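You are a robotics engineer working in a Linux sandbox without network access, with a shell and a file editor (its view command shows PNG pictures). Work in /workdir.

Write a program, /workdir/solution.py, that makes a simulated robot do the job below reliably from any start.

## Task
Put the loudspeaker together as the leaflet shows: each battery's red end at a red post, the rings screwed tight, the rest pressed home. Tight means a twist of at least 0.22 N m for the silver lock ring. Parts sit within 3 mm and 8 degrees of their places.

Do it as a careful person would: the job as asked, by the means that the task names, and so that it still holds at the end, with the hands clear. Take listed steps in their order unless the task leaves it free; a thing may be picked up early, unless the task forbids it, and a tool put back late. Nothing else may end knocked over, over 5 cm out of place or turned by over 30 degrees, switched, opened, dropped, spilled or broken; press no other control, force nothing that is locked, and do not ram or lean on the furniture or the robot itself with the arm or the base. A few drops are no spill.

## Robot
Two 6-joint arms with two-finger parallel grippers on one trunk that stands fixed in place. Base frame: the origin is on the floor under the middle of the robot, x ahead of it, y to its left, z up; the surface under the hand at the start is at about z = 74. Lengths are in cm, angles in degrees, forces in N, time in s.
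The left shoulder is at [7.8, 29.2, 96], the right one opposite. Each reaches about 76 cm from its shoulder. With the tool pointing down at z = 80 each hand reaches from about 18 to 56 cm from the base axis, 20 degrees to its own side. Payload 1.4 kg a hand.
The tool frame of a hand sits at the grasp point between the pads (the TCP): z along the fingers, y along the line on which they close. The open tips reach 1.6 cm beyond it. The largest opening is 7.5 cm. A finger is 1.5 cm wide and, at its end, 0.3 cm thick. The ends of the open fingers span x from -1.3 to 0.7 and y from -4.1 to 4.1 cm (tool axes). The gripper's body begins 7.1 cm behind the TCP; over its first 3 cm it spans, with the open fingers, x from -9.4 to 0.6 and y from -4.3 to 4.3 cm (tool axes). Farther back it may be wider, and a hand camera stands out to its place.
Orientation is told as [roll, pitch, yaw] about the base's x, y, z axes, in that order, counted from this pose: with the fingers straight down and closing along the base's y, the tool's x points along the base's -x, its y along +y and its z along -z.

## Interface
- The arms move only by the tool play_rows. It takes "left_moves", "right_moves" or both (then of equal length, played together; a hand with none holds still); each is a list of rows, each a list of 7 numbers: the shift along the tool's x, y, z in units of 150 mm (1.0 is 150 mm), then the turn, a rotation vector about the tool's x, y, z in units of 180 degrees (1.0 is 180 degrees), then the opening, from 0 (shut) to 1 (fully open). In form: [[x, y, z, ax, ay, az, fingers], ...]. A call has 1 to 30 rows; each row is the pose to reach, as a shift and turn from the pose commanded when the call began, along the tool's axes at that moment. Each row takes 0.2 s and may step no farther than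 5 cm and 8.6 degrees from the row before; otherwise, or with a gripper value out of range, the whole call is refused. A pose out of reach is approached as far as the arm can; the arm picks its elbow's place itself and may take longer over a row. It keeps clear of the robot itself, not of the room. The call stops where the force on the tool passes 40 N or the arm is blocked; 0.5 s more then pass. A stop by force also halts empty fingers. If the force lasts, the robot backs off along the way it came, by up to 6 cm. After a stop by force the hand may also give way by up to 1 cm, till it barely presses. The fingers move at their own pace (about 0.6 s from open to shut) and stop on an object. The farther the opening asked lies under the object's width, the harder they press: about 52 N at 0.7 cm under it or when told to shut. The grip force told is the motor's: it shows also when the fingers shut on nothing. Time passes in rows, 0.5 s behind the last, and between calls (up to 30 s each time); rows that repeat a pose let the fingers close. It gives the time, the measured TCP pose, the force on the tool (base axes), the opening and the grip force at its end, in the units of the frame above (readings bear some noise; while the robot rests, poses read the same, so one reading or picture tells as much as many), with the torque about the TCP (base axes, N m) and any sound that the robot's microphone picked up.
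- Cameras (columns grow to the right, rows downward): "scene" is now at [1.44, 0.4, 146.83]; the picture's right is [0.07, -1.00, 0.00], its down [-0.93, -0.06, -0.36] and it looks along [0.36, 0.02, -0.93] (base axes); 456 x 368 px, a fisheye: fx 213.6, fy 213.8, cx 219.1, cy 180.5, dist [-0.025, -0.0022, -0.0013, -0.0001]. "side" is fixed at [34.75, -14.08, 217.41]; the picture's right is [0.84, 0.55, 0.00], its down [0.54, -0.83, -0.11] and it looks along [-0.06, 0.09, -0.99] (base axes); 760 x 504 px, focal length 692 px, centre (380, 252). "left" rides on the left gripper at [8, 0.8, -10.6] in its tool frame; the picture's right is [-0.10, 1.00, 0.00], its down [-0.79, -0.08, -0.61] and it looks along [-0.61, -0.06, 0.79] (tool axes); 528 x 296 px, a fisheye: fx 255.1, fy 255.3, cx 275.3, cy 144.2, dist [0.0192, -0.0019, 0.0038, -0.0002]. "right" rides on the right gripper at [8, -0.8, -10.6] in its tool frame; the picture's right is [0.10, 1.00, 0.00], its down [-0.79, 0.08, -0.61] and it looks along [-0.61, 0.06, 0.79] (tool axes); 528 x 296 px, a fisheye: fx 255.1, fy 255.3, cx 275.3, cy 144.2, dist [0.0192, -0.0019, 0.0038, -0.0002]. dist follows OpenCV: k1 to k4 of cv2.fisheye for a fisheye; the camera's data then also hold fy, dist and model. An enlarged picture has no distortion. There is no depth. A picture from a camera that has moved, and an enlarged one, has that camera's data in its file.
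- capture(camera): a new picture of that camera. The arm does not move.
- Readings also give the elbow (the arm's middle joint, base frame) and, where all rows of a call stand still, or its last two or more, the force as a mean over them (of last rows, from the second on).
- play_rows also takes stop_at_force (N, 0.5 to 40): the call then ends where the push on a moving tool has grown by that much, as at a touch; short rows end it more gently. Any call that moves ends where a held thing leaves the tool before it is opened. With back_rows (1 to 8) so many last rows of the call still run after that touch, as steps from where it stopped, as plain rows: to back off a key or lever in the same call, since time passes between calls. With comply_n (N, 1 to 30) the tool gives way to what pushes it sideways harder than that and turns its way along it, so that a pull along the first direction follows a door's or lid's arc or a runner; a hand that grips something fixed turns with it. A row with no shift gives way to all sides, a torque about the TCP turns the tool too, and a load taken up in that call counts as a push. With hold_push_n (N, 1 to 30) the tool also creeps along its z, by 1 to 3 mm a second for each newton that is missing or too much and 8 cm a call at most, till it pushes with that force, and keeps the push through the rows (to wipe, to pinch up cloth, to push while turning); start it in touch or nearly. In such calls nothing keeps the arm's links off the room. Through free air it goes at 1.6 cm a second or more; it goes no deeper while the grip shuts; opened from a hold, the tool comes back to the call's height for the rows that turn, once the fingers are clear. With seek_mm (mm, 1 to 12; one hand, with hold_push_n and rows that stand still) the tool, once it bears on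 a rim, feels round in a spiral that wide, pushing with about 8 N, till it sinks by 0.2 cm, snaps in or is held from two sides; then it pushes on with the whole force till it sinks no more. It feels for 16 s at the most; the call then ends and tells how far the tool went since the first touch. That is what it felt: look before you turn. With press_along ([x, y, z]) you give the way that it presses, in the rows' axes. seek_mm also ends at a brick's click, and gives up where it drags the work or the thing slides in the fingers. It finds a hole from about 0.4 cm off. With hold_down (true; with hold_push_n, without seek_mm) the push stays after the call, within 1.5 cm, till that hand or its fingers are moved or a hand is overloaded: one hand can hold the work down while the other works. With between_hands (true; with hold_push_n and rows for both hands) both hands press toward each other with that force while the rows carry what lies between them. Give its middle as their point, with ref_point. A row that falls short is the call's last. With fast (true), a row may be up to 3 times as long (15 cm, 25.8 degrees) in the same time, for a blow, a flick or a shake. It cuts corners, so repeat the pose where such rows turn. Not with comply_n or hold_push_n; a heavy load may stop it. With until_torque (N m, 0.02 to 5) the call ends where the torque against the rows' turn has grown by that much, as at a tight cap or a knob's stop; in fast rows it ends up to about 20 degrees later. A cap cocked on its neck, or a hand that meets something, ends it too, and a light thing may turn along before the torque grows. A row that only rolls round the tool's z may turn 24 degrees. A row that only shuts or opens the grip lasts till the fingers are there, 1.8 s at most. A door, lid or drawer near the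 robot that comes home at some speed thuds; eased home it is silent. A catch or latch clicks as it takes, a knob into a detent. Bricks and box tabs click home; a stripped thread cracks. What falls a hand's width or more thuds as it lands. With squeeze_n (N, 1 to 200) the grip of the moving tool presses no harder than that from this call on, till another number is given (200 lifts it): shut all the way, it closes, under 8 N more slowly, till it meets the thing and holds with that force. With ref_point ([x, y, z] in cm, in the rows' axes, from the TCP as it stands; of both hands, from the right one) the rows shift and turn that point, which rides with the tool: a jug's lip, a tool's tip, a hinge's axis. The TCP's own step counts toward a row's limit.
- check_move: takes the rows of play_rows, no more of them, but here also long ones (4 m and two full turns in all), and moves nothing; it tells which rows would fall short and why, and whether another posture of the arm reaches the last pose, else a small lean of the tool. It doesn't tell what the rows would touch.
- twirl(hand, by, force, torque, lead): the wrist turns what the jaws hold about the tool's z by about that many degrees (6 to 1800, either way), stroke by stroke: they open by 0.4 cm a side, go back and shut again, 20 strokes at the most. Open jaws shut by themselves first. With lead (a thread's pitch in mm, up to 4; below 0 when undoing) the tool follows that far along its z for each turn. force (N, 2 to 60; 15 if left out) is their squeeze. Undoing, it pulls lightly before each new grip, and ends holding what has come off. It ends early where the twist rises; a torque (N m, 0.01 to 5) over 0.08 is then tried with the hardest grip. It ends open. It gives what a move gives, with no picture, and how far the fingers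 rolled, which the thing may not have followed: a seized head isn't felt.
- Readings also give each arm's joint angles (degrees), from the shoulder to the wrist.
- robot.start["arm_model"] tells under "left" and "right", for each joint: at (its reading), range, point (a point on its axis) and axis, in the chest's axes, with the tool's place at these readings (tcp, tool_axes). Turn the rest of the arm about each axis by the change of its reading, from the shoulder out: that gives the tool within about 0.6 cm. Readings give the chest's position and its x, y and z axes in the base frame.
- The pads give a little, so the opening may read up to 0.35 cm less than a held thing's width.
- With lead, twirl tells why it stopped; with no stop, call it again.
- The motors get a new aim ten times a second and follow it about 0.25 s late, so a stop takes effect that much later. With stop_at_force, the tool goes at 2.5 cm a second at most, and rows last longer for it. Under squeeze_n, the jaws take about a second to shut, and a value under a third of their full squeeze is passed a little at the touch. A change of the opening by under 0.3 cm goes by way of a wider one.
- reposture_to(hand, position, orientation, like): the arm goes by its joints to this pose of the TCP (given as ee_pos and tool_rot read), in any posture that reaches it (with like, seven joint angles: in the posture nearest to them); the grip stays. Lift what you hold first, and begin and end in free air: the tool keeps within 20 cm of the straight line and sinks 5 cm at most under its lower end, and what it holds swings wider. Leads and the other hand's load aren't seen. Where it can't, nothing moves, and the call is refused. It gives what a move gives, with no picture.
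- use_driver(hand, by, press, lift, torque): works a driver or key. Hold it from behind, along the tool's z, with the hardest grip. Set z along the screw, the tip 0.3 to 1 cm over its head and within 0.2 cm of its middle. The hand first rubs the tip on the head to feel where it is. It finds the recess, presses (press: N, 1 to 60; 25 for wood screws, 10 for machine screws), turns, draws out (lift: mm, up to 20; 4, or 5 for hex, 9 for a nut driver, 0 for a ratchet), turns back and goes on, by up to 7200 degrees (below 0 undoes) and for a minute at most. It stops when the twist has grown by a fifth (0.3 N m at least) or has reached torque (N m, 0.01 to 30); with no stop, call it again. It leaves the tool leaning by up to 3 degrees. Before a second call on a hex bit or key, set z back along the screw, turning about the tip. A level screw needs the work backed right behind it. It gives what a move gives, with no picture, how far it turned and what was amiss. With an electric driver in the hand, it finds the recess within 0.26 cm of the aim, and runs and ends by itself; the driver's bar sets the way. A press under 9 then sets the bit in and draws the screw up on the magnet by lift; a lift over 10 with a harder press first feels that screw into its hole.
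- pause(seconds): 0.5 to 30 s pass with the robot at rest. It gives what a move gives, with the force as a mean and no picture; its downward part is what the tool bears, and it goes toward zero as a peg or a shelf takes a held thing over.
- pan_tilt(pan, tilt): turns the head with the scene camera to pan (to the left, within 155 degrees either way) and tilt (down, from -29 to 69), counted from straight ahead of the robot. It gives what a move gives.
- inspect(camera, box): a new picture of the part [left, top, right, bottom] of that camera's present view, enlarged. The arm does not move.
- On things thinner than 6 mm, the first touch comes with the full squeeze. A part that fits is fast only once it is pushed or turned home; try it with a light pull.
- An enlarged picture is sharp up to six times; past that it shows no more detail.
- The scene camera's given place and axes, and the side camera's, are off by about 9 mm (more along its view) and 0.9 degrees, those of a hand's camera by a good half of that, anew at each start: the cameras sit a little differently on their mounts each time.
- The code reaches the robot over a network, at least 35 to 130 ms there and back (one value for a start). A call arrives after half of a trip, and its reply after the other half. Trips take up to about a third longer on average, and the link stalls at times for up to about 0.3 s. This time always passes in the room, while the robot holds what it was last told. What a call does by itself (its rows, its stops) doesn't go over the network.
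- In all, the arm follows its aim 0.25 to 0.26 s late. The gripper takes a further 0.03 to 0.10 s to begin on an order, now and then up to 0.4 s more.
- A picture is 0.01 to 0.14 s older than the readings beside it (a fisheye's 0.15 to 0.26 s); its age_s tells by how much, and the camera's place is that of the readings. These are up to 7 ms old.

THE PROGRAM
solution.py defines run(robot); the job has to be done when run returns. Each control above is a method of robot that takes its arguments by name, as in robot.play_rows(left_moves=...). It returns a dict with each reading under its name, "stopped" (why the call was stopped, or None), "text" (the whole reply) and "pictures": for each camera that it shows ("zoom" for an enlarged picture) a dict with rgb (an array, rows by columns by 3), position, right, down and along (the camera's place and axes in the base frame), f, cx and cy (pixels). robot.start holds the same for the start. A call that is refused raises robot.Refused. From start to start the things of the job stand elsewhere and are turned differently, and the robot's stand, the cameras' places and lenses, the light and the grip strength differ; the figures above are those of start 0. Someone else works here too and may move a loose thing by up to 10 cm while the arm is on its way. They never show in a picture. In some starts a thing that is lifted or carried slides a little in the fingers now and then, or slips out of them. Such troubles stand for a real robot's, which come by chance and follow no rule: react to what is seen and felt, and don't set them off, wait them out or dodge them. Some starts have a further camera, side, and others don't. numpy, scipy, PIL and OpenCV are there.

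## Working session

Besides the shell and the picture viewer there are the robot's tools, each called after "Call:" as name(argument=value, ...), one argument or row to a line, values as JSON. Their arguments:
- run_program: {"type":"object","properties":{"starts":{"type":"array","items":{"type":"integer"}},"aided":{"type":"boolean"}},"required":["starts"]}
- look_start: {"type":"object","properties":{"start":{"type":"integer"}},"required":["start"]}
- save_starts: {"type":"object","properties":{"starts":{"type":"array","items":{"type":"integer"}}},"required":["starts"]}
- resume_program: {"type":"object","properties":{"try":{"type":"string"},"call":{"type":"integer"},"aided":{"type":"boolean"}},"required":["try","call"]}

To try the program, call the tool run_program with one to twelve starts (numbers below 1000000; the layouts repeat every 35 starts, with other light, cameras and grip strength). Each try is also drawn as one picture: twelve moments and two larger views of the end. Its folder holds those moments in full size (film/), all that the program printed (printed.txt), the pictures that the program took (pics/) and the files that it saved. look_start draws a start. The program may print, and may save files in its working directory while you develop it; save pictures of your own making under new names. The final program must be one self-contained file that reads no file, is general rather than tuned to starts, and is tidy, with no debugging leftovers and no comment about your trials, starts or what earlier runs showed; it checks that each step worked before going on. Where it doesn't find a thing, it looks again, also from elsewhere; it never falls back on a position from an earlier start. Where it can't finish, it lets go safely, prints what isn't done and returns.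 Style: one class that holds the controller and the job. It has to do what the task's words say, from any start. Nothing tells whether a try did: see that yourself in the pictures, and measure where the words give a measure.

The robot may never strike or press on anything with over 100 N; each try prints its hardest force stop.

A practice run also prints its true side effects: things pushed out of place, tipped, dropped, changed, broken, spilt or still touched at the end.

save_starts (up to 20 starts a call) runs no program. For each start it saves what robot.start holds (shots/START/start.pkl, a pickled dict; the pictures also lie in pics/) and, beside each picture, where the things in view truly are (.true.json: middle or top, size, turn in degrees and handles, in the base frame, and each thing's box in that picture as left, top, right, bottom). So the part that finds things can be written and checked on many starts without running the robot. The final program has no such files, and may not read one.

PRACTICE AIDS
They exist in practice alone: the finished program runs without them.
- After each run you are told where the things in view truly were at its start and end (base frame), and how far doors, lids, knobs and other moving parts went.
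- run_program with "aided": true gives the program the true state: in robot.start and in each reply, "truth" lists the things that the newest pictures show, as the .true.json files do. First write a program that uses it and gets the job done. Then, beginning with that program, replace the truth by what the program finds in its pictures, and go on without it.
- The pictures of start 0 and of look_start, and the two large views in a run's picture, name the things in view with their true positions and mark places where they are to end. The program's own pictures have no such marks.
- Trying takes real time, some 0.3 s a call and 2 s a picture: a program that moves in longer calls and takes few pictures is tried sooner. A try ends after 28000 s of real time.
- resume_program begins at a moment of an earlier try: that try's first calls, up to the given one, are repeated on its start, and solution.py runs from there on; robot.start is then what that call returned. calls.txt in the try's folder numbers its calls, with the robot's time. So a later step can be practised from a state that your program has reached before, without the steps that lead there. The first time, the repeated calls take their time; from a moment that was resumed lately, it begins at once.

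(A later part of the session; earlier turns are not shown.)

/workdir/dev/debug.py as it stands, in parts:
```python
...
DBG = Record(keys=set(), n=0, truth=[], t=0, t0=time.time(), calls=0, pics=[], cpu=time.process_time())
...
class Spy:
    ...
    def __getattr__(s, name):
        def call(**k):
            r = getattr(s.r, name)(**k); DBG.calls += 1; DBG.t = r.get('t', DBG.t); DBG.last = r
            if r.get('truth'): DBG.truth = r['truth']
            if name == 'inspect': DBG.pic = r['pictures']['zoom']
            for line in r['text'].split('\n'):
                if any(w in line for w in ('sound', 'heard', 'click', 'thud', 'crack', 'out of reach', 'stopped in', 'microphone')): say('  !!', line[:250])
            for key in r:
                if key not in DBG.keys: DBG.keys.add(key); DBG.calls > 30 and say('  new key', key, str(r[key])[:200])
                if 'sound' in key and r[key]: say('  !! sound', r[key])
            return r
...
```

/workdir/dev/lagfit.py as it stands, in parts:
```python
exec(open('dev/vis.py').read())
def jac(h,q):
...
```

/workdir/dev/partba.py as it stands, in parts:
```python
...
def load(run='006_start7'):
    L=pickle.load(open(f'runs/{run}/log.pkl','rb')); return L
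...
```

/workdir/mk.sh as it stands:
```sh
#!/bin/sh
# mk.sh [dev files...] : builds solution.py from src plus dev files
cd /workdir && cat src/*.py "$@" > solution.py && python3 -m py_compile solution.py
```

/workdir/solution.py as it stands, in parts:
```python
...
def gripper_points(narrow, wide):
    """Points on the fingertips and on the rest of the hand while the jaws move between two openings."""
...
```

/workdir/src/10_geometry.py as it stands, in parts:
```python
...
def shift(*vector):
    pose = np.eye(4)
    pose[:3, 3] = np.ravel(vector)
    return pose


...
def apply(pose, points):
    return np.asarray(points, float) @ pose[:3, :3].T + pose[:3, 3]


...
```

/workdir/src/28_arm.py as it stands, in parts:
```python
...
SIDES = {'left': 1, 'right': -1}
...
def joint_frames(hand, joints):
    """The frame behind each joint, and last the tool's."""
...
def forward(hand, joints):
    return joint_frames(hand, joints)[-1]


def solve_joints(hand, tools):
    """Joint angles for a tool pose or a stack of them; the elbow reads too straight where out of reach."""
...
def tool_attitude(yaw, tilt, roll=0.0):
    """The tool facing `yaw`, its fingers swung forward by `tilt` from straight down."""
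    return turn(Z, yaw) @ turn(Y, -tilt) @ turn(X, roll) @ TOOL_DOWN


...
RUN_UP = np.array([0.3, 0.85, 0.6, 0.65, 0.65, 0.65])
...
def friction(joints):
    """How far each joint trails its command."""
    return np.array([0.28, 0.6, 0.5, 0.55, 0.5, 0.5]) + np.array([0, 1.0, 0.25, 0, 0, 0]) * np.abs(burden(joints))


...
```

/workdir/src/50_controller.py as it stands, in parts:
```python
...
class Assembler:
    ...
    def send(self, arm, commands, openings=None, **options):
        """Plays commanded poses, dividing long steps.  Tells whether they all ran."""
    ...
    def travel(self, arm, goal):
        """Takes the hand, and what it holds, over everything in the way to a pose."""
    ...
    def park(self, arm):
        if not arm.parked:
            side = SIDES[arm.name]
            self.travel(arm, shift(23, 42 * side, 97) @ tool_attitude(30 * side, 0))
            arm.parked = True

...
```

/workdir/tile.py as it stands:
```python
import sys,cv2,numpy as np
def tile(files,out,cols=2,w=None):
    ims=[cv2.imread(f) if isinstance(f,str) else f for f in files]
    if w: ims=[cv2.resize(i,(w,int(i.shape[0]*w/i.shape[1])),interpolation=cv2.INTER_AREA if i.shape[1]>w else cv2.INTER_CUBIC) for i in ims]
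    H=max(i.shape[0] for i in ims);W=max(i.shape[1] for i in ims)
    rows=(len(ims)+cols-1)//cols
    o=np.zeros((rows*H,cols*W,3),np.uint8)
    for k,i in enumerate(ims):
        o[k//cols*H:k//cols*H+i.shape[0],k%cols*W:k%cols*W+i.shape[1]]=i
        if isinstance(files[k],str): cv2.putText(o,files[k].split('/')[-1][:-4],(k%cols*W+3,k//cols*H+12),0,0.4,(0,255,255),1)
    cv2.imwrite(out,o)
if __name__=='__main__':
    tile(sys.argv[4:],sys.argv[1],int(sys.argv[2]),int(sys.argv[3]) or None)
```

Call:
run_program(
  starts=[0,5,11,19],
  aided=true,
)

```text
start 0: the program ran to its end; ended at 55 s after 524 calls; force stops 0; side effects: none; picture: runs/012_start0/film.png
truly, at the start (base frame, cm): blue circuit board middle [29.4, 5.2, 77.9], turned -90.0 degrees; woofer middle [26.1, 33.0, 76.4], turned 120.0 degrees; woofer middle [40.7, -12.3, 76.4], turned -90.0 degrees; purple battery middle [24.1, 20.5, 75.6], turned 24.0 degrees; purple battery middle [23.7, -6.2, 75.6], turned -32.0 degrees; teal baffle middle [37.7, 5.2, 76.1], turned -90.0 degrees; silver lock ring middle [38.0, 39.1, 74.9], turned 52.0 degrees; round grille middle [26.9, 24.9, 75.6], turned -71.0 degrees; copper tweeter middle [50.8, 28.6, 76.0], turned -28.0 degrees; orange bumper middle [44.2, 25.5, 76.7], turned 35.0 degrees; silver lock ring middle [50.0, -13.8, 76.0], turned -109.0 degrees; round grille middle [32.7, -30.7, 74.5], turned -115.0 degrees; copper tweeter middle [24.7, -25.2, 75.0], turned 134.0 degrees; orange bumper middle [32.5, -20.9, 76.7], turned 120.0 degrees; white bass tube middle [56.2, 30.1, 75.1], turned 127.0 degrees; yellow knob middle [34.5, -9.7, 75.8], turned 74.0 degrees
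truly, at the end (base frame, cm): blue circuit board middle [29.4, 5.2, 77.9], turned -90.0 degrees; woofer middle [26.1, 33.0, 76.4], turned 120.0 degrees; woofer middle [40.7, -12.3, 76.4], turned -90.0 degrees; purple battery middle [24.1, 20.5, 75.6], turned 24.0 degrees; purple battery middle [23.7, -6.2, 75.6], turned -32.0 degrees; teal baffle middle [37.7, 5.2, 76.1], turned -90.0 degrees; silver lock ring middle [38.0, 39.1, 74.9], turned 52.0 degrees; round grille middle [26.9, 24.9, 75.6], turned -71.0 degrees; copper tweeter middle [50.8, 28.6, 76.0], turned -28.0 degrees; orange bumper middle [44.2, 25.5, 76.7], turned 35.0 degrees; silver lock ring middle [50.0, -13.8, 76.0], turned -109.0 degrees; round grille middle [32.7, -30.7, 74.5], turned -115.0 degrees; copper tweeter middle [24.7, -25.2, 75.0], turned 134.0 degrees; orange bumper middle [32.5, -20.9, 76.7], turned 120.0 degrees; white bass tube middle [56.2, 30.1, 75.1], turned 127.0 degrees; yellow knob middle [34.5, -9.7, 75.8], turned 74.0 degrees

start 5: the program crashed; ended at 91 s after 34 calls; force stops 0; side effects: none; picture: runs/012_start5/film.png
truly, at the start (base frame, cm): blue circuit board middle [29.4, -4.8, 77.9], turned -90.0 degrees; woofer middle [58.0, 0.3, 75.7], turned 32.0 degrees; woofer middle [22.7, -15.4, 75.3], turned 71.0 degrees; purple battery middle [27.1, 8.7, 76.0], turned 12.0 degrees; purple battery middle [29.4, -13.3, 76.0], turned -90.0 degrees; teal baffle middle [37.7, -4.8, 76.1], turned -90.0 degrees; silver lock ring middle [37.4, 28.9, 74.9], turned -115.0 degrees; round grille middle [25.1, 27.5, 74.5], turned 54.0 degrees; copper tweeter middle [38.9, 11.3, 76.0], turned -49.0 degrees; orange bumper middle [37.8, 22.4,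 76.7], turned 90.0 degrees; silver lock ring middle [41.3, -27.2, 76.0], turned 82.0 degrees; round grille middle [26.9, -24.7, 75.6], turned -144.0 degrees; copper tweeter middle [30.0, -32.7, 76.0], turned 93.0 degrees; orange bumper middle [57.3, -21.7, 74.8], turned -166.0 degrees; white bass tube middle [29.7, 13.0, 76.2], turned 129.0 degrees; yellow knob middle [22.6, -31.7, 74.7], turned 48.0 degrees
truly, at the end (base frame, cm): blue circuit board middle [29.4, -4.8, 77.9], turned -90.0 degrees; woofer middle [58.0, 0.3, 75.7], turned 32.0 degrees; woofer middle [22.7, -15.4, 75.3], turned 71.0 degrees; purple battery middle [27.1, 8.7, 76.0], turned 12.0 degrees; purple battery middle [29.4, -13.3, 76.0], turned -90.0 degrees; teal baffle middle [37.7, -4.8, 76.1], turned -90.0 degrees; silver lock ring middle [37.4, 28.9, 74.9], turned -115.0 degrees; round grille middle [25.1, 27.5, 74.5], turned 54.0 degrees; copper tweeter middle [38.9, 11.3, 76.0], turned -49.0 degrees; orange bumper middle [37.8, 22.4, 76.7], turned 90.0 degrees; silver lock ring middle [41.3, -27.2, 76.0], turned 82.0 degrees; round grille middle [26.9, -24.7, 75.6], turned -144.0 degrees; copper tweeter middle [30.0, -32.7, 76.0], turned 93.0 degrees; orange bumper middle [57.3, -21.7, 74.8], turned -166.0 degrees; white bass tube middle [29.7, 13.0, 76.2], turned 129.0 degrees; yellow knob middle [22.6, -31.7, 74.7], turned 48.0 degrees
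63  0.24 -0.12]
[15 35s] [ 0.56  0.47  0.87  3.2  -0.09 -0.02  0.    0.08  0.03  0.73 -0.09 -0.02  1.61 -0.22  0.1  -0.13 -0.02 -0.02  0.01 -0.   -0.  ]
[19 45s] calibrate_mount #5 sup 0.98/28/3 right [  7.92  -0.76 -11.22]
[21 49s] fix_on_kit #6 sup 0.85/244/4 right jump [-0.05 -0.13  0.08  0.66  0.38  2.55]
[23 56s] fix_on_kit #7 sup 0.86/364/4 right jump [ 0.05 -0.14 -0.26 -0.48  0.41  0.13]
[26 64s] fix_on_kit #8 sup 0.84/366/4 right jump [-0.06  0.04  0.08 -0.01 -0.43  0.15]
[26 64s] [-0.55 -0.05  0.13  0.11  1.51  2.96  0.    0.07 -0.    0.18 -0.05 -0.    0.   -0.01  0.03 -0.06  0.02  0.05 -0.   -0.    0.  ]
[28 74s] ===== battery [6.7, inf, 6.8, 7.4]
[30 83s] fix_on_thing #9 sup 0.77/31/4 battery rel change [ 0.24 -0.08  0.2  -7.42 -0.52  0.88] at [26.98  8.63 75.85] tilt 89
[32 88s]   new key 2.87 times; it has an f, cx and cy of its own 
[32 88s] fix_on_thing #10 sup 0.75/31/3 battery rel change [-0.1   0.1   0.04 -0.05 -0.2  -0.02] at [26.99  8.64 75.84] tilt 89
[34 91s]   !! left hand out of reach, approached as far as the arm can: row 2 (row 2: the arm would meet the robot's body; short by 0.7 cm and 1.0 degrees)
[34 91s]   new key left hand out of reach, approached as far as the arm can row 2 (row 2: the arm would meet the robot's body; short by 0.7 cm and 1.0 degrees)
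Traceback (most recent call last):
  File "solution.py", line 1459, in run
    plan = job.pick(t, plan); say('plan', plan.arm.name, plan.width, np.array(plan.parts), attitude(plan.place @ plan.grasp), 'lift', plan.place[2, 3] - seat[2, 3], 'w', plan.arm.width, plan.arm.squeeze)
  File "solution.py", line 1251, in pick
    self.settle(arm, tool, 0.12, 0.07, 2.0)
    ~~~~~~~~~~~^^^^^^^^^^^^^^^^^^^^^^^^^^^^
  File "solution.py", line 1381, in new
    out = old(self, *a, **k); line = text(self, (before, out), *a, **k)
  File "solution.py", line 996, in settle
    self.follow(arm, self.line(arm, goal, 3.0))
    ~~~~~~~~~~~^^^^^^^^^^^^^^^^^^^^^^^^^^^^^^^^
  File "solution.py", line 980, in follow
    self.drive(arm, [read_joints_for(arm, pose) for pose in path], rest, free)
    ~~~~~~~~~~^^^^^^^^^^^^^^^^^^^^^^^^^^^^^^^^^^^^^^^^^^^^^^^^^^^^^^^^^^^^^^^^
  File "solution.py", line 973, in drive
    raise Setback('the arm was stopped')
<run_path>.Setback: the arm was stopped

start 11: the program ran to its end; ended at 275 s after 163 calls; force stops 0; side effects: none; picture: runs/012_start11/film.png
truly, at the start (base frame, cm): blue circuit board middle [39.4, 0.2, 77.9], turned -90.0 degrees; woofer middle [32.5, 8.1, 75.3], turned -19.0 degrees; woofer middle [37.8, -26.5, 76.4], turned -109.0 degrees; purple battery middle [48.3, 15.3, 76.0], turned -95.0 degrees; purple battery middle [39.4, -8.3, 76.0], turned -90.0 degrees; teal baffle middle [47.7, 0.2, 76.1], turned -90.0 degrees; silver lock ring middle [55.3, 24.8, 76.0], turned 139.0 degrees; round grille middle [65.4, 5.8, 75.4], turned 147.0 degrees; copper tweeter middle [40.4, 16.5, 76.0], turned -162.0 degrees; orange bumper middle [47.7, 33.2, 75.6], turned 71.0 degrees; silver lock ring middle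 [64.6, -21.6, 76.0], turned -82.0 degrees; round grille middle [32.1, -15.2, 74.5], turned -2.0 degrees; copper tweeter middle [48.6, -33.3, 74.9], turned 24.0 degrees; orange bumper middle [64.6, -7.0, 76.7], turned 156.0 degrees; white bass tube middle [38.2, 28.3, 76.2], turned 93.0 degrees; yellow knob middle [54.3, -28.2, 75.8], turned 140.0 degrees
truly, at the end (base frame, cm): blue circuit board middle [39.4, 0.2, 77.9], turned -90.0 degrees; woofer middle [32.5, 8.1, 75.3], turned -19.0 degrees; woofer middle [37.8, -26.5, 76.4], turned -110.0 degrees; purple battery middle [57.3, 6.8, 77.1], turned -90.0 degrees; purple battery middle [39.4, -8.3, 76.0], turned -90.0 degrees; teal baffle middle [47.7, 0.2, 76.1], turned -90.0 degrees; silver lock ring middle [55.3, 24.8, 76.0], turned 139.0 degrees; round grille middle [65.5, 5.8, 75.3], turned 147.0 degrees; copper tweeter middle [40.4, 16.5, 76.0], turned -162.0 degrees; orange bumper middle [47.7, 33.2, 75.6], turned 71.0 degrees; silver lock ring middle [64.6, -21.6, 76.0], turned -82.0 degrees; round grille middle [32.1, -15.2, 74.5], turned -2.0 degrees; copper tweeter middle [48.6, -33.3, 74.9], turned 24.0 degrees; orange bumper middle [64.6, -7.0, 76.7], turned 156.0 degrees; white bass tube middle [38.2, 28.3, 76.2], turned 93.0 degrees; yellow knob middle [54.3, -28.2, 75.8], turned 140.0 degrees
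52  1.6 ] tilt 10 yaw -90.0 Fread [-12.3, 4.7, -0.5]
[139 245s] settle 3 calls True err [-0.08  0.02 -0.17  0.52  0.56 -0.11]
[140 245s]   new key 1.11 times; it has an f, cx and cy of its own 
[140 245s] fix_in_hand #43 sup 0.70/17/1 battery w 1.68 F 51.9 change [ 0.05 -0.   -0.05  0.03  0.01  0.21]
[140 245s] fix_on_kit #44 sup 0.82/181/1 left jump [-0.    0.09  0.02  0.06  0.07 -0.07]
[140 245s] observe OFF [ 0.03  0.11  1.64  0.47  0.26 -0.39] truth [ 0.1  -0.32  1.5 ] tilt 10 yaw -90.0 Fread [-8.5, 3.7, 1.2]
[142 247s] fix_in_hand #45 sup 0.67/17/1 battery w 1.68 F 52.3 change [ 0.02  0.   -0.02 -0.    0.2  -0.05]
[142 247s] fix_on_kit #46 sup 0.83/188/1 left jump [ 0.04 -0.05  0.05  0.04  0.01 -0.04]
[142 247s] observe OFF [ 0.23  0.08  1.6   0.6  -0.1  -0.32] truth [ 0.3  -0.32  1.5 ] tilt 10 yaw -90.0 Fread [-11.8, 6.0, 2.7]
[143 249s] bear 3 N h 1.63 off [ 0.23  0.07  1.63  0.4  -0.2  -0.29] Fread [10.3, -4.2, 4.2] w 1.68
[144 251s] bear 5 N h 1.55 off [ 0.2   0.08  1.55  0.2  -0.2  -0.18] Fread [9.6, -2.8, 5.5] w 1.68
[145 252s] bear 8 N h 1.41 off [ 0.12 -0.04  1.41 -0.3   0.19 -0.31] Fread [5.3, -1.2, 9.2] w 1.68
[147 253s] fix_in_hand #47 sup 0.71/17/1 battery w 1.68 F 52.2 change [-0.   -0.    0.   -0.01 -0.16 -0.09]
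[147 253s] fix_on_kit #48 sup 0.83/186/1 left jump [-0.03  0.06 -0.14 -0.05  0.01  0.14]
[147 253s] observe OFF [ 0.25  0.02  1.55 -0.83 -0.26 -0.05] truth [ 0.3  -0.42  1.4 ] tilt 10 yaw -90.0 Fread [2.4, -0.4, 0.2]
[151 258s]   new key 2.44 times; it has an f, cx and cy of its own 
[151 258s] released w 2.27 0.0 {'name': 'purple battery', 'centre': [57.2, 6.8, 77.1], 'size': [6.5, 1.8, 1.8], 'yaw': -87.0, 'tilt': 53, 'foot_top_z': [75.4, 78.8]} [57.2   6.82 76.4 ]
[153 262s]   new key 1.27 times; it has an f, cx and cy of its own 
[153 262s] fix_on_kit #49 sup 0.71/263/1 left jump [-0.03  0.19  0.1  -0.24  0.2  -0.17]
[156 267s] settle 3 calls True err [-0.02 -0.02  0.01  0.24 -0.44  0.15]
[158 270s] bear 3 N h 0.82 off [-1.09  0.57  0.82  1.57  2.66  0.29] Fread [-10.3, 2.2, 1.2] w 0.76
[160 272s] bear 2 N h 0.22 off [-1.47  0.64  0.22  1.81  3.31  0.3 ] Fread [-2.0, 0.3, 2.9] w 0.75
[162 274s]   new key 2.16 times; it has an f, cx and cy of its own 
[162 274s] pressed {'name': 'purple battery', 'centre': [57.3, 6.8, 77.1], 'size': [6.5, 1.8, 1.8], 'yaw': -90.0, 'tilt': 68, 'foot_top_z': [75.4, 78.7]} [57.2   6.82 76.4 ]
[163 274s] fix_on_kit #50 sup 0.67/272/1 left jump [-0.09 -0.16 -0.16  0.45 -0.2   0.04]
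[163 274s] FAILED

start 19: the program crashed; ended at 142 s after 75 calls; force stops 0; side effects: sp cell1 is still touched; picture: runs/012_start19/film.png
truly, at the start (base frame, cm): blue circuit board middle [39.4, 5.2, 77.9], turned -90.0 degrees; woofer middle [47.1, 23.8, 76.4], turned 117.0 degrees; woofer middle [62.9, -18.5, 76.4], turned 141.0 degrees; purple battery middle [37.7, 23.9, 76.0], turned -51.0 degrees; purple battery middle [39.4, -3.3, 76.0], turned -90.0 degrees; teal baffle middle [47.7, 5.2, 76.1], turned -90.0 degrees; silver lock ring middle [50.8, 34.7, 76.0], turned -130.0 degrees; round grille middle [41.6, 34.0, 75.6], turned 149.0 degrees; copper tweeter middle [65.7, 31.5, 75.0], turned 83.0 degrees; orange bumper middle [34.0, 36.9, 74.8], turned -81.0 degrees; silver lock ring middle [46.8, -21.2, 76.0], turned -34.0 degrees; round grille middle [47.5, -33.0, 74.5], turned 138.0 degrees; copper tweeter middle [36.8, 11.6, 76.0], turned -2.0 degrees; orange bumper middle [35.9, -19.8, 76.7], turned -13.0 degrees; white bass tube middle [65.9, 19.7, 75.1], turned -5.0 degrees; yellow knob middle [53.8, -29.7, 74.7], turned 5.0 degrees
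truly, at the end (base frame, cm): blue circuit board middle [39.4, 5.2, 77.9], turned -90.0 degrees; woofer middle [47.1, 23.8, 76.4], turned 117.0 degrees; woofer middle [62.9, -18.5, 76.4], turned 142.0 degrees; purple battery middle [57.2, 11.8, 76.4], turned -90.0 degrees; purple battery middle [39.4, -3.3, 76.0], turned -90.0 degrees; teal baffle middle [47.7, 5.2, 76.1], turned -90.0 degrees; silver lock ring middle [50.8, 34.7, 76.0], turned -130.0 degrees; round grille middle [41.6, 34.0, 75.6], turned 149.0 degrees; copper tweeter middle [65.7, 31.5, 75.0], turned 83.0 degrees; orange bumper middle [34.0, 36.9, 74.8], turned -81.0 degrees; silver lock ring middle [46.8, -21.2, 76.0], turned -34.0 degrees; round grille middle [47.5, -33.0, 74.5], turned 138.0 degrees; copper tweeter middle [36.8, 11.6, 76.0], turned -2.0 degrees; orange bumper middle [35.9, -19.8, 76.7], turned -12.0 degrees; white bass tube middle [65.9, 19.7, 75.1], turned -5.0 degrees; yellow knob middle [53.8, -29.7, 74.7], turned 5.0 degrees
fix_on_kit #20 sup 0.85/155/1 left jump [-0.01  0.06 -0.08  0.04 -0.01 -0.03]
[59 120s] observe OFF [-0.66  0.1   0.83  0.16  1.24 -0.12] truth [-0.7   0.08  1.  ] tilt 8 yaw -90.0 Fread [-3.9, 0.8, 0.0]
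[62 123s] released w 2.3 0.0 {'name': 'purple battery', 'centre': [57.1, 11.8, 76.7], 'size': [6.5, 1.8, 1.8], 'yaw': -90.0, 'tilt': 28, 'foot_top_z': [75.5, 78.0]} [57.2  11.82 76.4 ]
[64 126s]   new key 1.23 times; it has an f, cx and cy of its own 
[64 126s] fix_on_kit #21 sup 0.82/215/1 left jump [0.   0.22 0.06 0.05 0.36 0.04]
[67 132s] settle 3 calls True err [-0.04 -0.02  0.1  -0.12 -0.21  0.1 ]
[69 134s] bear 3 N h 0.41 off [-0.09  0.05  0.41 -0.04  0.06  0.08] Fread [-10.2, 2.4, 1.8] w 0.61
[70 136s] bear 6 N h 0.27 off [-0.05  0.16  0.27  0.06  0.15  0.23] Fread [-1.6, 0.9, 6.4] w 0.6
[71 137s]   !! heard: snap
[71 137s]   new key heard snap
[71 137s] bear 10 N h -0.21 off [-0.1   0.17 -0.21  0.36  0.25  0.28] Fread [4.0, -1.1, 12.1] w 0.61
[72 138s] bear 14 N h -0.38 off [-0.19  0.21 -0.38  0.43  0.52  0.24] Fread [-5.6, 0.9, 16.4] w 0.6
[73 139s] bear 18 N h -0.51 off [-0.28  0.17 -0.51  0.52  0.69  0.25] Fread [-3.7, 1.6, 19.8] w 0.6
[74 140s] bear 22 N h -0.81 off [-0.44  0.28 -0.81  0.69  1.06  0.26] Fread [2.8, -0.6, 23.5] w 0.6
[75 142s]   !! stopped in row 3 (left hand): the arm was blocked (hand on something outside); the commanded pose is now the measured one
[75 142s]   new key stops so far 1
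[75 142s]   new key stopped in row 3 (left hand) the arm was blocked (hand on something outside); the commanded pose is now the measured one
Traceback (most recent call last):
  File "solution.py", line 1463, in run
    job.press_home(t, place if kind != 'battery' else seat, spot, [plan.arm]); job.hand_view(plan.arm, c, 7); say('pressed', truth_of(kind, c), c)
    ~~~~~~~~~~~~~~^^^^^^^^^^^^^^^^^^^^^^^^^^^^^^^^^^^^^^^^^^^^^^^^^^^^^^^^^^^
  File "solution.py", line 1336, in press_home
    height, off = self.bear(arm, plan.tool, force, FINGERTIP)
                  ~~~~~~~~~^^^^^^^^^^^^^^^^^^^^^^^^^^^^^^^^^^
  File "solution.py", line 1381, in new
    out = old(self, *a, **k); line = text(self, (before, out), *a, **k)
  File "solution.py", line 1028, in bear
    raise Setback('the arm was stopped')
<run_path>.Setback: the arm was stopped
```

```bash
cd /workdir && sed -i "s/DBG.calls > 30 and say('  new key', key, str(r\[key\])\[:200\])/pass/" dev/debug.py; grep -v "new key" runs/012_start19/printed.txt | cut -c1-170 | sed -n 13,42p; echo; grep -v "new key\|fix_on_kit\|fix_in_hand" runs/012_start11/printed.txt | cut -c1-150 | sed -n 5,32p
cat > /tmp/a.py <<'EOF'
exec(open('dev/vis.py').read())
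P=pickle.load(open('runs/012_start0/probe.pkl','rb'))
import collections,re
print(collections.Counter(re.sub(r'[\d.]+','#',t)[:150] for h,T,t in P).most_common(8))
pts=np.vstack(gripper_points(7.5,7.5))
rows=[]
for h,T,t in P:
    q=solve_joints(h,T); F=joint_frames(h,q); W=apply(T,pts); k=W[:,0].argmin()
    rows.append(('body' in t, W[k], F[4][:3,3], F[3][:3,3], T[:3,3],h))
for r in sorted(rows,key=lambda r:r[1][0])[::6][:50]: print(*r)
EOF
python3 /tmp/a.py | head -45
```

```text
[33 80s] fix_on_thing #10 sup 0.73/31/3 battery rel change [ 0.15  0.12 -0.03  0.15 -0.17 -0.32] at [37.53 23.89 75.97] tilt 91
[35 84s] settle 1 calls True err [0.07 0.05 0.02 0.14 0.05 0.05]
[37 88s] plan left 1.8 [0.55 3.89 0.85] lean 12 roll 10 yaw -90 lift 0.7999999999999972 w 1.69 50.0
[39 92s] fix_in_hand #11 sup 0.74/17/1 battery w 1.69 F 50.6 change [ 0.05 -0.01  0.03  0.06  1.97 -0.04]
[39 92s] fix_on_kit #12 sup 0.86/167/1 left jump [-0.01  0.17  0.11  0.22  0.03  0.48]
[39 92s] observe OFF [-0.39  0.37  2.84  2.14  0.82  1.01] truth [-0.4   0.28  2.9 ] tilt 8 yaw -90.0 Fread [0.8, 0.2, 2.8]
[45 103s] settle 6 calls True err [-0.06  0.03 -0.22  0.08  0.23  0.26]
[46 103s] fix_in_hand #13 sup 0.73/17/1 battery w 1.69 F 50.3 change [-0.03  0.01  0.04  0.03 -0.59  0.55]
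[46 103s] fix_on_kit #14 sup 0.86/170/1 left jump [-0.11 -0.28 -0.04  0.06  0.01 -0.27]
[46 103s] observe OFF [-0.03 -0.34  1.47 -0.49 -0.23 -0.65] truth [-0.1  -0.42  1.6 ] tilt 9 yaw -91.0 Fread [-5.4, 0.9, 0.1]
[53 115s] settle 7 calls True err [-0.1  -0.04 -0.28  0.1  -0.23 -0.22]
[54 115s] fix_in_hand #15 sup 0.75/17/1 battery w 1.69 F 49.9 change [-0.01 -0.    0.03  0.01 -0.4  -0.15]
[54 115s] fix_on_kit #16 sup 0.86/163/1 left jump [-0.01  0.02 -0.03  0.07 -0.01  0.06]
[54 115s] observe OFF [ 0.01 -0.08  1.42 -0.38 -0.57 -0.08] truth [ 0.   -0.12  1.6 ] tilt 10 yaw -90.0 Fread [-4.7, 0.8, 0.4]
[56 117s] fix_in_hand #17 sup 0.73/17/1 battery w 1.69 F 50.5 change [-0.02  0.    0.01  0.    0.26  0.1 ]
[56 117s] fix_on_kit #18 sup 0.86/160/1 left jump [ 0.02 -0.02  0.06  0.04  0.01 -0.03]
[56 117s] observe OFF [-0.03 -0.1   1.26 -0.15 -0.37 -0.2 ] truth [-0.1  -0.12  1.4 ] tilt 9 yaw -90.0 Fread [-8.8, 1.7, 1.3]
[57 119s] bear 3 N h 0.82 off [-0.67  0.04  0.82  0.25  1.22 -0.21] Fread [-1.1, -0.9, 1.1] w 1.69
[59 120s] fix_in_hand #19 sup 0.69/17/1 battery w 1.69 F 49.5 change [ 0.01  0.   -0.01 -0.   -0.1  -0.14]
[59 120s] fix_on_kit #20 sup 0.85/155/1 left jump [-0.01  0.06 -0.08  0.04 -0.01 -0.03]
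[59 120s] observe OFF [-0.66  0.1   0.83  0.16  1.24 -0.12] truth [-0.7   0.08  1.  ] tilt 8 yaw -90.0 Fread [-3.9, 0.8, 0.0]
[62 123s] released w 2.3 0.0 {'name': 'purple battery', 'centre': [57.1, 11.8, 76.7], 'size': [6.5, 1.8, 1.8], 'yaw': -90.0, 'tilt': 28, 'foot_top_z': [75.5, 78.0]} [57.2
[64 126s] fix_on_kit #21 sup 0.82/215/1 left jump [0.   0.22 0.06 0.05 0.36 0.04]
[67 132s] settle 3 calls True err [-0.04 -0.02  0.1  -0.12 -0.21  0.1 ]
[69 134s] bear 3 N h 0.41 off [-0.09  0.05  0.41 -0.04  0.06  0.08] Fread [-10.2, 2.4, 1.8] w 0.61
[70 136s] bear 6 N h 0.27 off [-0.05  0.16  0.27  0.06  0.15  0.23] Fread [-1.6, 0.9, 6.4] w 0.6
[71 137s]   !! heard: snap
[71 137s] bear 10 N h -0.21 off [-0.1   0.17 -0.21  0.36  0.25  0.28] Fread [4.0, -1.1, 12.1] w 0.61
[72 138s] bear 14 N h -0.38 off [-0.19  0.21 -0.38  0.43  0.52  0.24] Fread [-5.6, 0.9, 16.4] w 0.6
[73 139s] bear 18 N h -0.51 off [-0.28  0.17 -0.51  0.52  0.69  0.25] Fread [-3.7, 1.6, 19.8] w 0.6

[28 74s] ===== battery [8.4, 13.8, 8.4, 12.9]
[31 81s] fix_on_thing #9 sup 0.76/31/4 battery rel change [ 0.18 -0.1   0.03 -0.5   3.62  0.1 ] at [48.25 15.41 75.94] tilt 94
[33 84s] fix_on_thing #10 sup 0.74/31/3 battery rel change [-0.08 -0.01 -0.    0.83 -0.32 -0.28] at [48.25 15.4  75.94] tilt 93
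[38 93s] settle 4 calls True err [ 0.11 -0.02  0.02  0.34 -0.38 -0.31]
[40 97s] plan left 1.8 [0.56 4.11 1.05] lean 18 roll 10 yaw -90 lift 0.7999999999999972 w 1.68 51.9
[42 101s] observe OFF [-0.34  0.25  2.93 -1.54  0.69  0.27] truth [-0.3  -0.02  2.9 ] tilt 10 yaw -90.0 Fread [0.5, 0.5, 1.9]
[50 115s] settle 8 calls False err [ 0.28 -0.02  0.2   0.26 -0.42 -0.  ]
[51 115s] observe OFF [ 0.39 -0.08  1.93  1.22 -0.85 -0.77] truth [ 0.4  -0.32  1.9 ] tilt 11 yaw -90.0 Fread [2.1, -0.5, 1.3]
[53 117s] observe OFF [ 0.3  -0.04  1.54  1.35 -0.55 -0.54] truth [ 0.3  -0.22  1.5 ] tilt 10 yaw -90.0 Fread [2.3, -1.5, 5.1]
[54 119s] bear 3 N h 1.44 off [ 0.35  0.06  1.44  0.34 -0.73 -0.27] Fread [-1.8, 1.0, 5.0] w 1.68
[55 120s] bear 5 N h 1.37 off [ 0.28  0.01  1.37  0.25 -0.55 -0.23] Fread [2.1, -0.3, 6.3] w 1.68
[56 122s] bear 8 N h 1.22 off [ 0.17 -0.09  1.22 -0.25 -0.17 -0.26] Fread [-0.9, 0.0, 10.5] w 1.68
[58 123s] observe OFF [ 0.32 -0.11  1.47 -0.24 -0.57 -0.19] truth [ 0.3  -0.32  1.5 ] tilt 11 yaw -90.0 Fread [-5.3, 2.9, -0.4]
[66 137s] settle 7 calls True err [-0.06  0.02 -0.18  0.49  0.3   0.12]
[67 137s] observe OFF [ 0.09 -0.11  1.65  0.9   0.03  0.61] truth [ 0.   -0.32  1.6 ] tilt 10 yaw -90.0 Fread [-4.4, 2.8, 0.1]
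[72 146s] settle 5 calls True err [ 0.02 -0.02  0.19  1.45  0.06  0.31]
[73 146s] observe OFF [ 0.15  0.02  1.96  1.66 -0.37  0.22] truth [ 0.1  -0.22  1.9 ] tilt 10 yaw -90.0 Fread [-6.4, 2.4, 1.4]
[80 161s] settle 7 calls True err [-0.09  0.   -0.26  1.21  0.72  0.16]
[81 161s] observe OFF [-0.03 -0.13  1.48  0.14  0.27  0.34] truth [ 0.   -0.32  1.5 ] tilt 10 yaw -90.0 Fread [-9.2, 3.7, 0.3]
[83 163s] observe OFF [-0.03 -0.15  1.45 -0.06  0.19  0.15] truth [ 0.   -0.32  1.5 ] tilt 10 yaw -90.0 Fread [-1.6, 1.1, 2.7]
[84 165s] bear 3 N h 1.45 off [ 0.01 -0.01  1.45 -0.16  0.19  0.24] Fread [-0.3, 0.2, 3.9] w 1.68
[85 166s] bear 5 N h 1.37 off [-0.04 -0.03  1.37 -0.16  0.29  0.21] Fread [3.0, -1.3, 6.8] w 1.68
[86 167s] bear 8 N h 1.25 off [-0.11 -0.07  1.25 -0.36  0.38  0.18] Fread [-0.7, 0.4, 10.0] w 1.68
[88 169s] observe OFF [ 0.07 -0.21  1.54 -0.42 -0.09  0.21] truth [ 0.1  -0.42  1.5 ] tilt 10 yaw -90.0 Fread [-5.9, 2.2, -1.2]
[96 183s] settle 7 calls False err [-0.23  0.17 -0.11  0.13  1.11 -0.28]
[97 183s] observe OFF [-0.15 -0.03  1.66 -0.3   0.63 -0.42] truth [-0.2  -0.22  1.7 ] tilt 9 yaw -91.0 Fread [-3.5, 0.4, 0.8]
[104 195s] settle 7 calls False err [-0.51  0.21 -0.27  0.43  1.71  0.65]
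[105 195s] observe OFF [-0.35  0.31  1.53  0.16  1.29  0.4 ] truth [-0.3   0.08  1.5 ] tilt 8 yaw -90.0 Fread [-10.3, 4.3, -0.6]
[('every row is in reach', 324), ("right hand would fall short: row # (row #: the arm would meet the robot's body; short by # cm and # degrees; no clear posture reaches the last pose fr", 94), ("left hand would fall short: row # (row #: the arm would meet the robot's body; short by # cm and # degrees; no clear posture reaches the last pose fro", 89), ("left hand would fall short: row # (row #: the arm would meet the robot's body; short by # cm and # degrees; another posture of the arm reaches the las", 6), ("right hand would fall short: row # (row #: the arm would meet the robot's body; short by # cm and # degrees; another posture of the arm reaches the la", 5), ('left hand would fall short: row # (row #: joint # at its end (# is at the shoulder); short by # cm and # degrees; another posture of the arm reaches t', 2)]
True [-0.01 15.32 89.63] [ 6.25 16.41 87.65] [ 6.3  14.05 94.67] [15.06 24.23 75.11] left
True [ 1.62  1.16 84.05] [10.11 -4.09 94.77] [  9.99  -3.14 102.11] [15.68 -2.57 78.56] left
True [ 3.55 45.67 87.66] [13.16 46.51 98.69] [ 12.4   44.78 105.85] [18.02 47.23 82.21] left
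True [ 4.22  7.52 87.56] [17.53  8.25 93.62] [ 17.31   7.52 100.98] [15.07  9.78 76.66] right
True [ 5.07  4.25 87.17] [15.21  9.61 96.28] [ 15.21   9.6  103.68] [17.29  9.6  79.21] left
True [ 5.79 -6.5  84.13] [16.74 -8.44 92.37] [16.97 -9.24 99.73] [15.09 -5.02 75.6 ] left
True [  6.18 -42.03  94.79] [ 12.51 -35.29 100.56] [ 10.35 -33.54 107.42] [ 15.55 -38.19  83.88] right
True [ 6.73  9.56 89.79] [ 14.96   5.78 100.27] [ 15.27   4.94 107.61] [17.99 10.22 83.93] left
True [ 7.09 11.82 91.38] [20.85  8.91 95.49] [ 21.32   8.24 102.84] [16.71 12.54 79.19] left
True [ 7.28 -6.02 90.65] [14.42 -3.87 98.59] [ 14.36  -3.63 105.99] [17.92  0.07 82.22] left
True [  7.59 -21.95  99.39] [ 14.3  -23.13  98.99] [ 13.87 -20.43 105.87] [ 21.48 -24.01  83.38] left
True [ 7.79 -2.14 80.42] [15.36 -3.08 92.92] [14.31  0.63 99.24] [22.38 -6.73 77.65] left
True [ 8.27 -2.61 86.53] [20.81  5.79 91.22] [21.19  5.17 98.59] [14.22  2.38 75.71] left
True [ 8.76 -5.25 91.  ] [ 20.41 -10.65  96.19] [ 19.87 -11.38 103.53] [15.21 -7.04 80.19] right
True [  9.14 -23.02  85.19] [ 16.15 -22.53  93.7 ] [ 16.71 -22.12 101.07] [ 16.79 -24.36  76.61] right
True [ 9.29 21.79 88.47] [22.43 13.64 91.8 ] [24.09 11.98 98.81] [16.74 21.22 77.44] left
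True [ 9.49 15.   97.44] [15.53 15.56 94.71] [ 15.39  14.85 102.07] [23.59 13.34 79.67] right
True [ 9.68  9.81 91.2 ] [ 18.91   6.83 101.08] [ 18.57   5.85 108.41] [19.41  6.11 83.9 ] right
True [  9.86 -10.16  85.67] [ 16.24 -10.18  94.5 ] [ 16.96  -8.78 101.73] [ 20.37 -19.38  80.56] right
True [ 10.22 -21.19  85.54] [ 18.51 -21.04  96.77] [ 17.97 -18.82 103.81] [ 16.44 -22.48  79.75] left
True [ 10.41 -51.22  86.67] [ 20.98 -48.37  95.15] [ 21.43 -48.92 102.51] [ 18.36 -45.86  78.33] right
True [ 10.57 -35.54  89.43] [ 20.25 -27.38  96.8 ] [ 19.06 -27.6  104.1 ] [ 19.66 -27.63  79.61] right
False [ 10.79 -10.2   90.48] [ 26.11 -12.73  93.45] [ 27.   -14.61 100.55] [ 17.35 -10.05  78.89] left
False [11.12 39.17 89.4 ] [24.04 44.8  93.36] [ 24.73  45.37 100.71] [21.27 38.37 77.65] left
True [11.45 -7.51 86.3 ] [20.83 -2.94 95.57] [ 21.18  -2.29 102.93] [16.57 -7.02 79.41] right
False [ 11.61 -38.08  89.05] [ 19.78 -44.77  99.2 ] [ 17.73 -42.58 105.97] [ 24.76 -43.49  82.79] right
True [ 12.04 -22.92  89.06] [ 22.5  -28.78  95.98] [ 24.53 -28.64 103.09] [ 18.9  -27.16  79.24] right
True [ 12.17 -36.23  86.31] [ 18.1  -35.81  95.6 ] [ 17.94 -35.73 103.  ] [ 20.52 -33.68  78.71] right
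False [ 12.46 -10.79  92.86] [ 25.43 -15.61  97.68] [ 24.42 -16.36 104.98] [ 22.88 -10.92  81.33] right
True [12.78 14.42 84.25] [21.05 12.49 95.19] [ 22.85  10.4  102.05] [21.37 23.5  81.98] left
False [13.17 34.64 88.7 ] [21.69 41.84 98.19] [ 19.45  40.14 105.03] [22.9  44.15 81.18] left
False [13.28 -2.86 88.67] [28.47 -0.65 92.49] [27.94  0.06 99.84] [20.65 -4.92 77.77] left
False [ 13.51 -54.36  84.94] [ 20.39 -54.75  93.38] [ 21.43 -56.55 100.48] [ 23.55 -44.63  79.83] right
False [13.63 38.23 88.73] [21.89 30.28 97.84] [ 18.69  30.22 104.51] [26.26 32.88 81.41] left
True [13.82 -0.86 80.99] [21.42  0.63 92.47] [22.34 -1.12 99.6 ] [20.66  9.31 77.64] left
True [14.02 24.49 88.43] [26.57 15.7  92.33] [28.1  14.64 99.49] [18.38 18.36 77.43] left
False [ 14.3  -24.44  89.11] [ 24.1  -29.3   98.85] [ 23.28 -29.33 106.2 ] [ 23.23 -35.51  82.83] right
True [14.47 10.23 86.96] [25.43 14.65 94.39] [ 26.34  13.93 101.7 ] [18.91  7.87 79.99] left
False [ 14.71 -18.09  90.9 ] [ 23.13 -12.46 100.35] [ 22.52 -10.95 107.57] [ 23.26 -12.75  83.15] left
True [15.06  8.12 83.97] [23.09 11.03 90.74] [23.94 13.07 97.8 ] [26.41  2.43 76.21] right
True [15.53 -9.   96.77] [20.36 -4.19 96.53] [ 18.08  -8.29 102.25] [25.58  1.36 81.11] right
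True [15.69  2.32 97.02] [22.47  1.52 97.08] [ 21.49   3.22 104.22] [30.88  2.26 82.09] left
False [ 15.85 -26.17  96.06] [ 21.01 -29.94  93.67] [ 18.86 -29.95 100.75] [ 25.1  -28.52  77.02] right
False [16.46 45.9  85.16] [24.36 44.36 97.39] [ 24.62  44.56 104.79] [28.6  36.51 82.68] left
```

```bash
cd /workdir && cat > dev/e6.py <<'EOF'
def run(robot):
    job = Assembler(Spy(robot)); arm = job.arms[0]; log = {}
    far = robot.start['left_ee_pos'][1] > 0 and abs(robot.start['left_ee_pos'][0] - 27.53) > .02
    job.park(job.arms[1]); job.travel(arm, shift(57, 7, 84) @ tool_attitude(-60, 22, 10) if far else shift(44, 5, 84) @ tool_attitude(-30, 12))
    q0 = solve_joints(arm.name, arm.command); f = friction(q0); print(q0, f)
    def go(tag, qs):
        job.send(arm, [forward(arm.name, q) for q in qs]); log.setdefault(tag, []).append((qs[-1].copy(), arm.joints.copy(), DBG.t))
    sets = {'all': [1, 1, 1, 1, 1, 1], 'wrist': [0, 0, 0, 1, 1, 1], 'j2': [0, 1, 0, 0, 0, 0], 'j13': [1, 0, 1, 0, 0, 0]}
    for name, m in sets.items():
        b = np.array(m) * (2 * f + RUN_UP)
        for prof, pattern in (('A', [1, 1, 0, 0, 0]), ('B', [1, 1, .6, .3, .15, 0, 0]), ('C', [1.5, 1.5, 0, 0, 0]), ('D', [1.3, 0, 0]), ('E', [1, 1, 0, 0, 0, 0, 0, 0, 0])):
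            if name != 'all' and prof in 'BE': continue
            for k in range(7): go(name + prof, [q0 - a * b for a in pattern])
    for k in range(6): go('rest', [q0] * 3)
    pickle.dump(log, open('log.pkl', 'wb'))
EOF
./mk.sh dev/debug.py dev/e6.py
cat > /tmp/b.py <<'EOF'
exec(open('dev/vis.py').read())
P=pickle.load(open('runs/012_start0/probe.pkl','rb'))
from scipy.optimize import differential_evolution
pts=np.vstack(gripper_points(7.5,7.5))[::3]
D=[]
for h,T,t in P:
    if 'joint' in t and 'body' not in t: continue
    q=solve_joints(h,T); F=joint_frames(h,q); o=[f[:3,3] for f in F]
    D.append(('body' in t, apply(T,pts)*[1,SIDES[h],1], np.array([np.linspace(o[2],o[3],6),np.linspace(o[3],o[4],6)]).reshape(-1,3)*[1,SIDES[h],1], q, T[:3,3]*[1,SIDES[h],1],T))
y=np.array([d[0] for d in D]); H=np.array([d[1] for d in D]); A=np.array([d[2] for d in D]); Q=np.array([d[3] for d in D])
def f(p,show=False):
    x0,c,z1,r,r2=p
    plate=np.maximum(H[...,0]-(x0-c*(H[...,1]/30)**2),H[...,2]-z1).min(1)
    base=(np.hypot(H[...,0]-6,H[...,1]-30)-r).min(1)
    d=np.minimum(plate,base)
    if show: return d
    return np.mean(1/(1+np.exp(np.clip(-np.where(y,d,-d)*2,-30,30))))
r=differential_evolution(f,[(8,22),(-5,10),(78,100),(3,14),(0,1)],seed=0,maxiter=25,popsize=8); d=f(r.x,True); print(r.x,np.mean((d<0)!=y))
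for k in np.argsort(-np.where(y,d,-d))[:25]: print(y[k],round(d[k],1),Q[k].round(),D[k][4])
EOF
python3 /tmp/b.py
```

```text
[16.84  1.03 85.4   5.83  0.93] 0.05019305019305019
False -4.8 [-72.  21.  55. -79.  17. -67.] [21.38 48.72 76.26]
True 2.4 [  52.   26.   46. -112.   21.   21.] [26.48 -3.31 77.59]
True 1.8 [ 66.  42.  15. -97.  -7.  -2.] [ 27.78 -14.81  76.74]
False -1.7 [ 69.  -4.  55. -62.  -7.  28.] [17.27 47.95 83.01]
False -1.6 [ 65.  41.  28. -45. -18.  14.] [19.84 45.65 76.01]
True 1.5 [-39.   4.  56. -71.  20.   4.] [26.01 20.93 80.5 ]
True 1.4 [-68.  57. -19. -68.  24.  27.] [ 31.32 -19.73  77.87]
True 1.4 [  67.   41.   23. -109.   -7.    2.] [ 27.4  -14.4   76.71]
False -0.8 [ 63.  25.  24. -57. -31. -64.] [26.59  0.79 81.83]
True 0.8 [ 53.   9.  48. -58. -21. -40.] [21.52 14.78 80.7 ]
True 0.6 [  1.  14.  66. -74.  41. 110.] [23.42 38.23 75.73]
False -0.5 [-65.  62. -30. -16. -10.  66.] [ 17.35 -10.05  78.89]
False -0.5 [ 58.  22.  35. -56. -19.  -3.] [23.67 11.1  79.94]
True 0.5 [-57.  36.  14. -33. -11. -60.] [21.97  6.31 79.87]
False -0.5 [ 46.  24.  55. -65. -29.  41.] [24.19 26.32 78.19]
False -0.4 [ -5.  15.  61. -74. -19.  10.] [21.16 37.43 76.44]
True 0.3 [  61.   15.   49. -103.   -1.   22.] [25.58 -1.36 81.11]
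False -0.2 [ 52.  22.  34. -39.  -1.  -6.] [17.69 45.19 81.97]
False -0.2 [ 37.  -3.  69. -91.  -3. -56.] [23.69 46.59 79.5 ]
False -0.2 [  8.  26.  54. -63.   7.  11.] [17.97 32.97 75.14]
False -0.2 [-65.  72. -51. -39.  -3.  49.] [ 26.12 -22.92  76.87]
True 0.1 [ 51.  14.  44. -54.  -2.  59.] [23.64 15.28 80.16]
True 0.1 [-32. -16.  69. -83.  13.  19.] [26.35 19.8  82.73]
True 0.1 [ 36.  -5.  64. -92. -18. -11.] [30.21 17.95 82.38]
False -0.1 [ 60.  51. -12. -30. -21. -67.] [27.91 -3.31 78.35]
```

Call:
run_program(
  starts=[0,11],
  aided=true,
)

```text
start 0: the program ran to its end; ended at 184 s after 108 calls; force stops 0; side effects: none; picture: runs/013_start0/film.png
truly, at the start (base frame, cm): blue circuit board middle [29.4, 5.2, 77.9], turned -90.0 degrees; woofer middle [26.1, 33.0, 76.4], turned 120.0 degrees; woofer middle [40.7, -12.3, 76.4], turned -90.0 degrees; purple battery middle [24.1, 20.5, 75.6], turned 24.0 degrees; purple battery middle [23.7, -6.2, 75.6], turned -32.0 degrees; teal baffle middle [37.7, 5.2, 76.1], turned -90.0 degrees; silver lock ring middle [38.0, 39.1, 74.9], turned 52.0 degrees; round grille middle [26.9, 24.9, 75.6], turned -71.0 degrees; copper tweeter middle [50.8, 28.6, 76.0], turned -28.0 degrees; orange bumper middle [44.2, 25.5, 76.7], turned 35.0 degrees; silver lock ring middle [50.0, -13.8, 76.0], turned -109.0 degrees; round grille middle [32.7, -30.7, 74.5], turned -115.0 degrees; copper tweeter middle [24.7, -25.2, 75.0], turned 134.0 degrees; orange bumper middle [32.5, -20.9, 76.7], turned 120.0 degrees; white bass tube middle [56.2, 30.1, 75.1], turned 127.0 degrees; yellow knob middle [34.5, -9.7, 75.8], turned 74.0 degrees
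truly, at the end (base frame, cm): blue circuit board middle [29.4, 5.2, 77.9], turned -90.0 degrees; woofer middle [26.1, 33.0, 76.4], turned 120.0 degrees; woofer middle [40.7, -12.3, 76.4], turned -90.0 degrees; purple battery middle [24.1, 20.5, 75.6], turned 24.0 degrees; purple battery middle [23.7, -6.2, 75.6], turned -32.0 degrees; teal baffle middle [37.7, 5.2, 76.1], turned -90.0 degrees; silver lock ring middle [38.0, 39.1, 74.9], turned 52.0 degrees; round grille middle [26.9, 24.9, 75.6], turned -71.0 degrees; copper tweeter middle [50.8, 28.6, 76.0], turned -28.0 degrees; orange bumper middle [44.2, 25.5, 76.7], turned 35.0 degrees; silver lock ring middle [50.0, -13.8, 76.0], turned -109.0 degrees; round grille middle [32.7, -30.7, 74.5], turned -115.0 degrees; copper tweeter middle [24.7, -25.2, 75.0], turned 134.0 degrees; orange bumper middle [32.5, -20.9, 76.7], turned 120.0 degrees; white bass tube middle [56.2, 30.1, 75.1], turned 127.0 degrees; yellow knob middle [34.5, -9.7, 75.8], turned 74.0 degrees
[-33.56  45.54 -16.29 -41.2    0.62   2.71] [0.28 1.31 0.72 0.55 0.5  0.5 ]

start 11: the program ran to its end; ended at 191 s after 108 calls; force stops 0; side effects: none; picture: runs/013_start11/film.png
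truly, at the start (base frame, cm): blue circuit board middle [39.4, 0.2, 77.9], turned -90.0 degrees; woofer middle [32.5, 8.1, 75.3], turned -19.0 degrees; woofer middle [37.8, -26.5, 76.4], turned -109.0 degrees; purple battery middle [48.3, 15.3, 76.0], turned -95.0 degrees; purple battery middle [39.4, -8.3, 76.0], turned -90.0 degrees; teal baffle middle [47.7, 0.2, 76.1], turned -90.0 degrees; silver lock ring middle [55.3, 24.8, 76.0], turned 139.0 degrees; round grille middle [65.4, 5.8, 75.4], turned 147.0 degrees; copper tweeter middle [40.4, 16.5, 76.0], turned -162.0 degrees; orange bumper middle [47.7, 33.2, 75.6], turned 71.0 degrees; silver lock ring middle [64.6, -21.6, 76.0], turned -82.0 degrees; round grille middle [32.1, -15.2, 74.5], turned -2.0 degrees; copper tweeter middle [48.6, -33.3, 74.9], turned 24.0 degrees; orange bumper middle [64.6, -7.0, 76.7], turned 156.0 degrees; white bass tube middle [38.2, 28.3, 76.2], turned 93.0 degrees; yellow knob middle [54.3, -28.2, 75.8], turned 140.0 degrees
truly, at the end (base frame, cm): blue circuit board middle [39.4, 0.2, 77.9], turned -90.0 degrees; woofer middle [32.5, 8.1, 75.3], turned -19.0 degrees; woofer middle [37.8, -26.5, 76.4], turned -109.0 degrees; purple battery middle [48.3, 15.3, 76.0], turned -95.0 degrees; purple battery middle [39.4, -8.3, 76.0], turned -90.0 degrees; teal baffle middle [47.7, 0.2, 76.1], turned -90.0 degrees; silver lock ring middle [55.3, 24.8, 76.0], turned 139.0 degrees; round grille middle [65.4, 5.8, 75.4], turned 147.0 degrees; copper tweeter middle [40.4, 16.5, 76.0], turned -162.0 degrees; orange bumper middle [47.7, 33.2, 75.6], turned 71.0 degrees; silver lock ring middle [64.6, -21.6, 76.0], turned -82.0 degrees; round grille middle [32.1, -15.2, 74.5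], turned -2.0 degrees; copper tweeter middle [48.6, -33.3, 74.9], turned 24.0 degrees; orange bumper middle [64.6, -7.0, 76.7], turned 156.0 degrees; white bass tube middle [38.2, 28.3, 76.2], turned 93.0 degrees; yellow knob middle [54.3, -28.2, 75.8], turned 140.0 degrees
[-25.24  59.88 -40.37 -43.13  -4.27 -32.24] [0.28 1.47 0.74 0.55 0.5  0.5 ]
```

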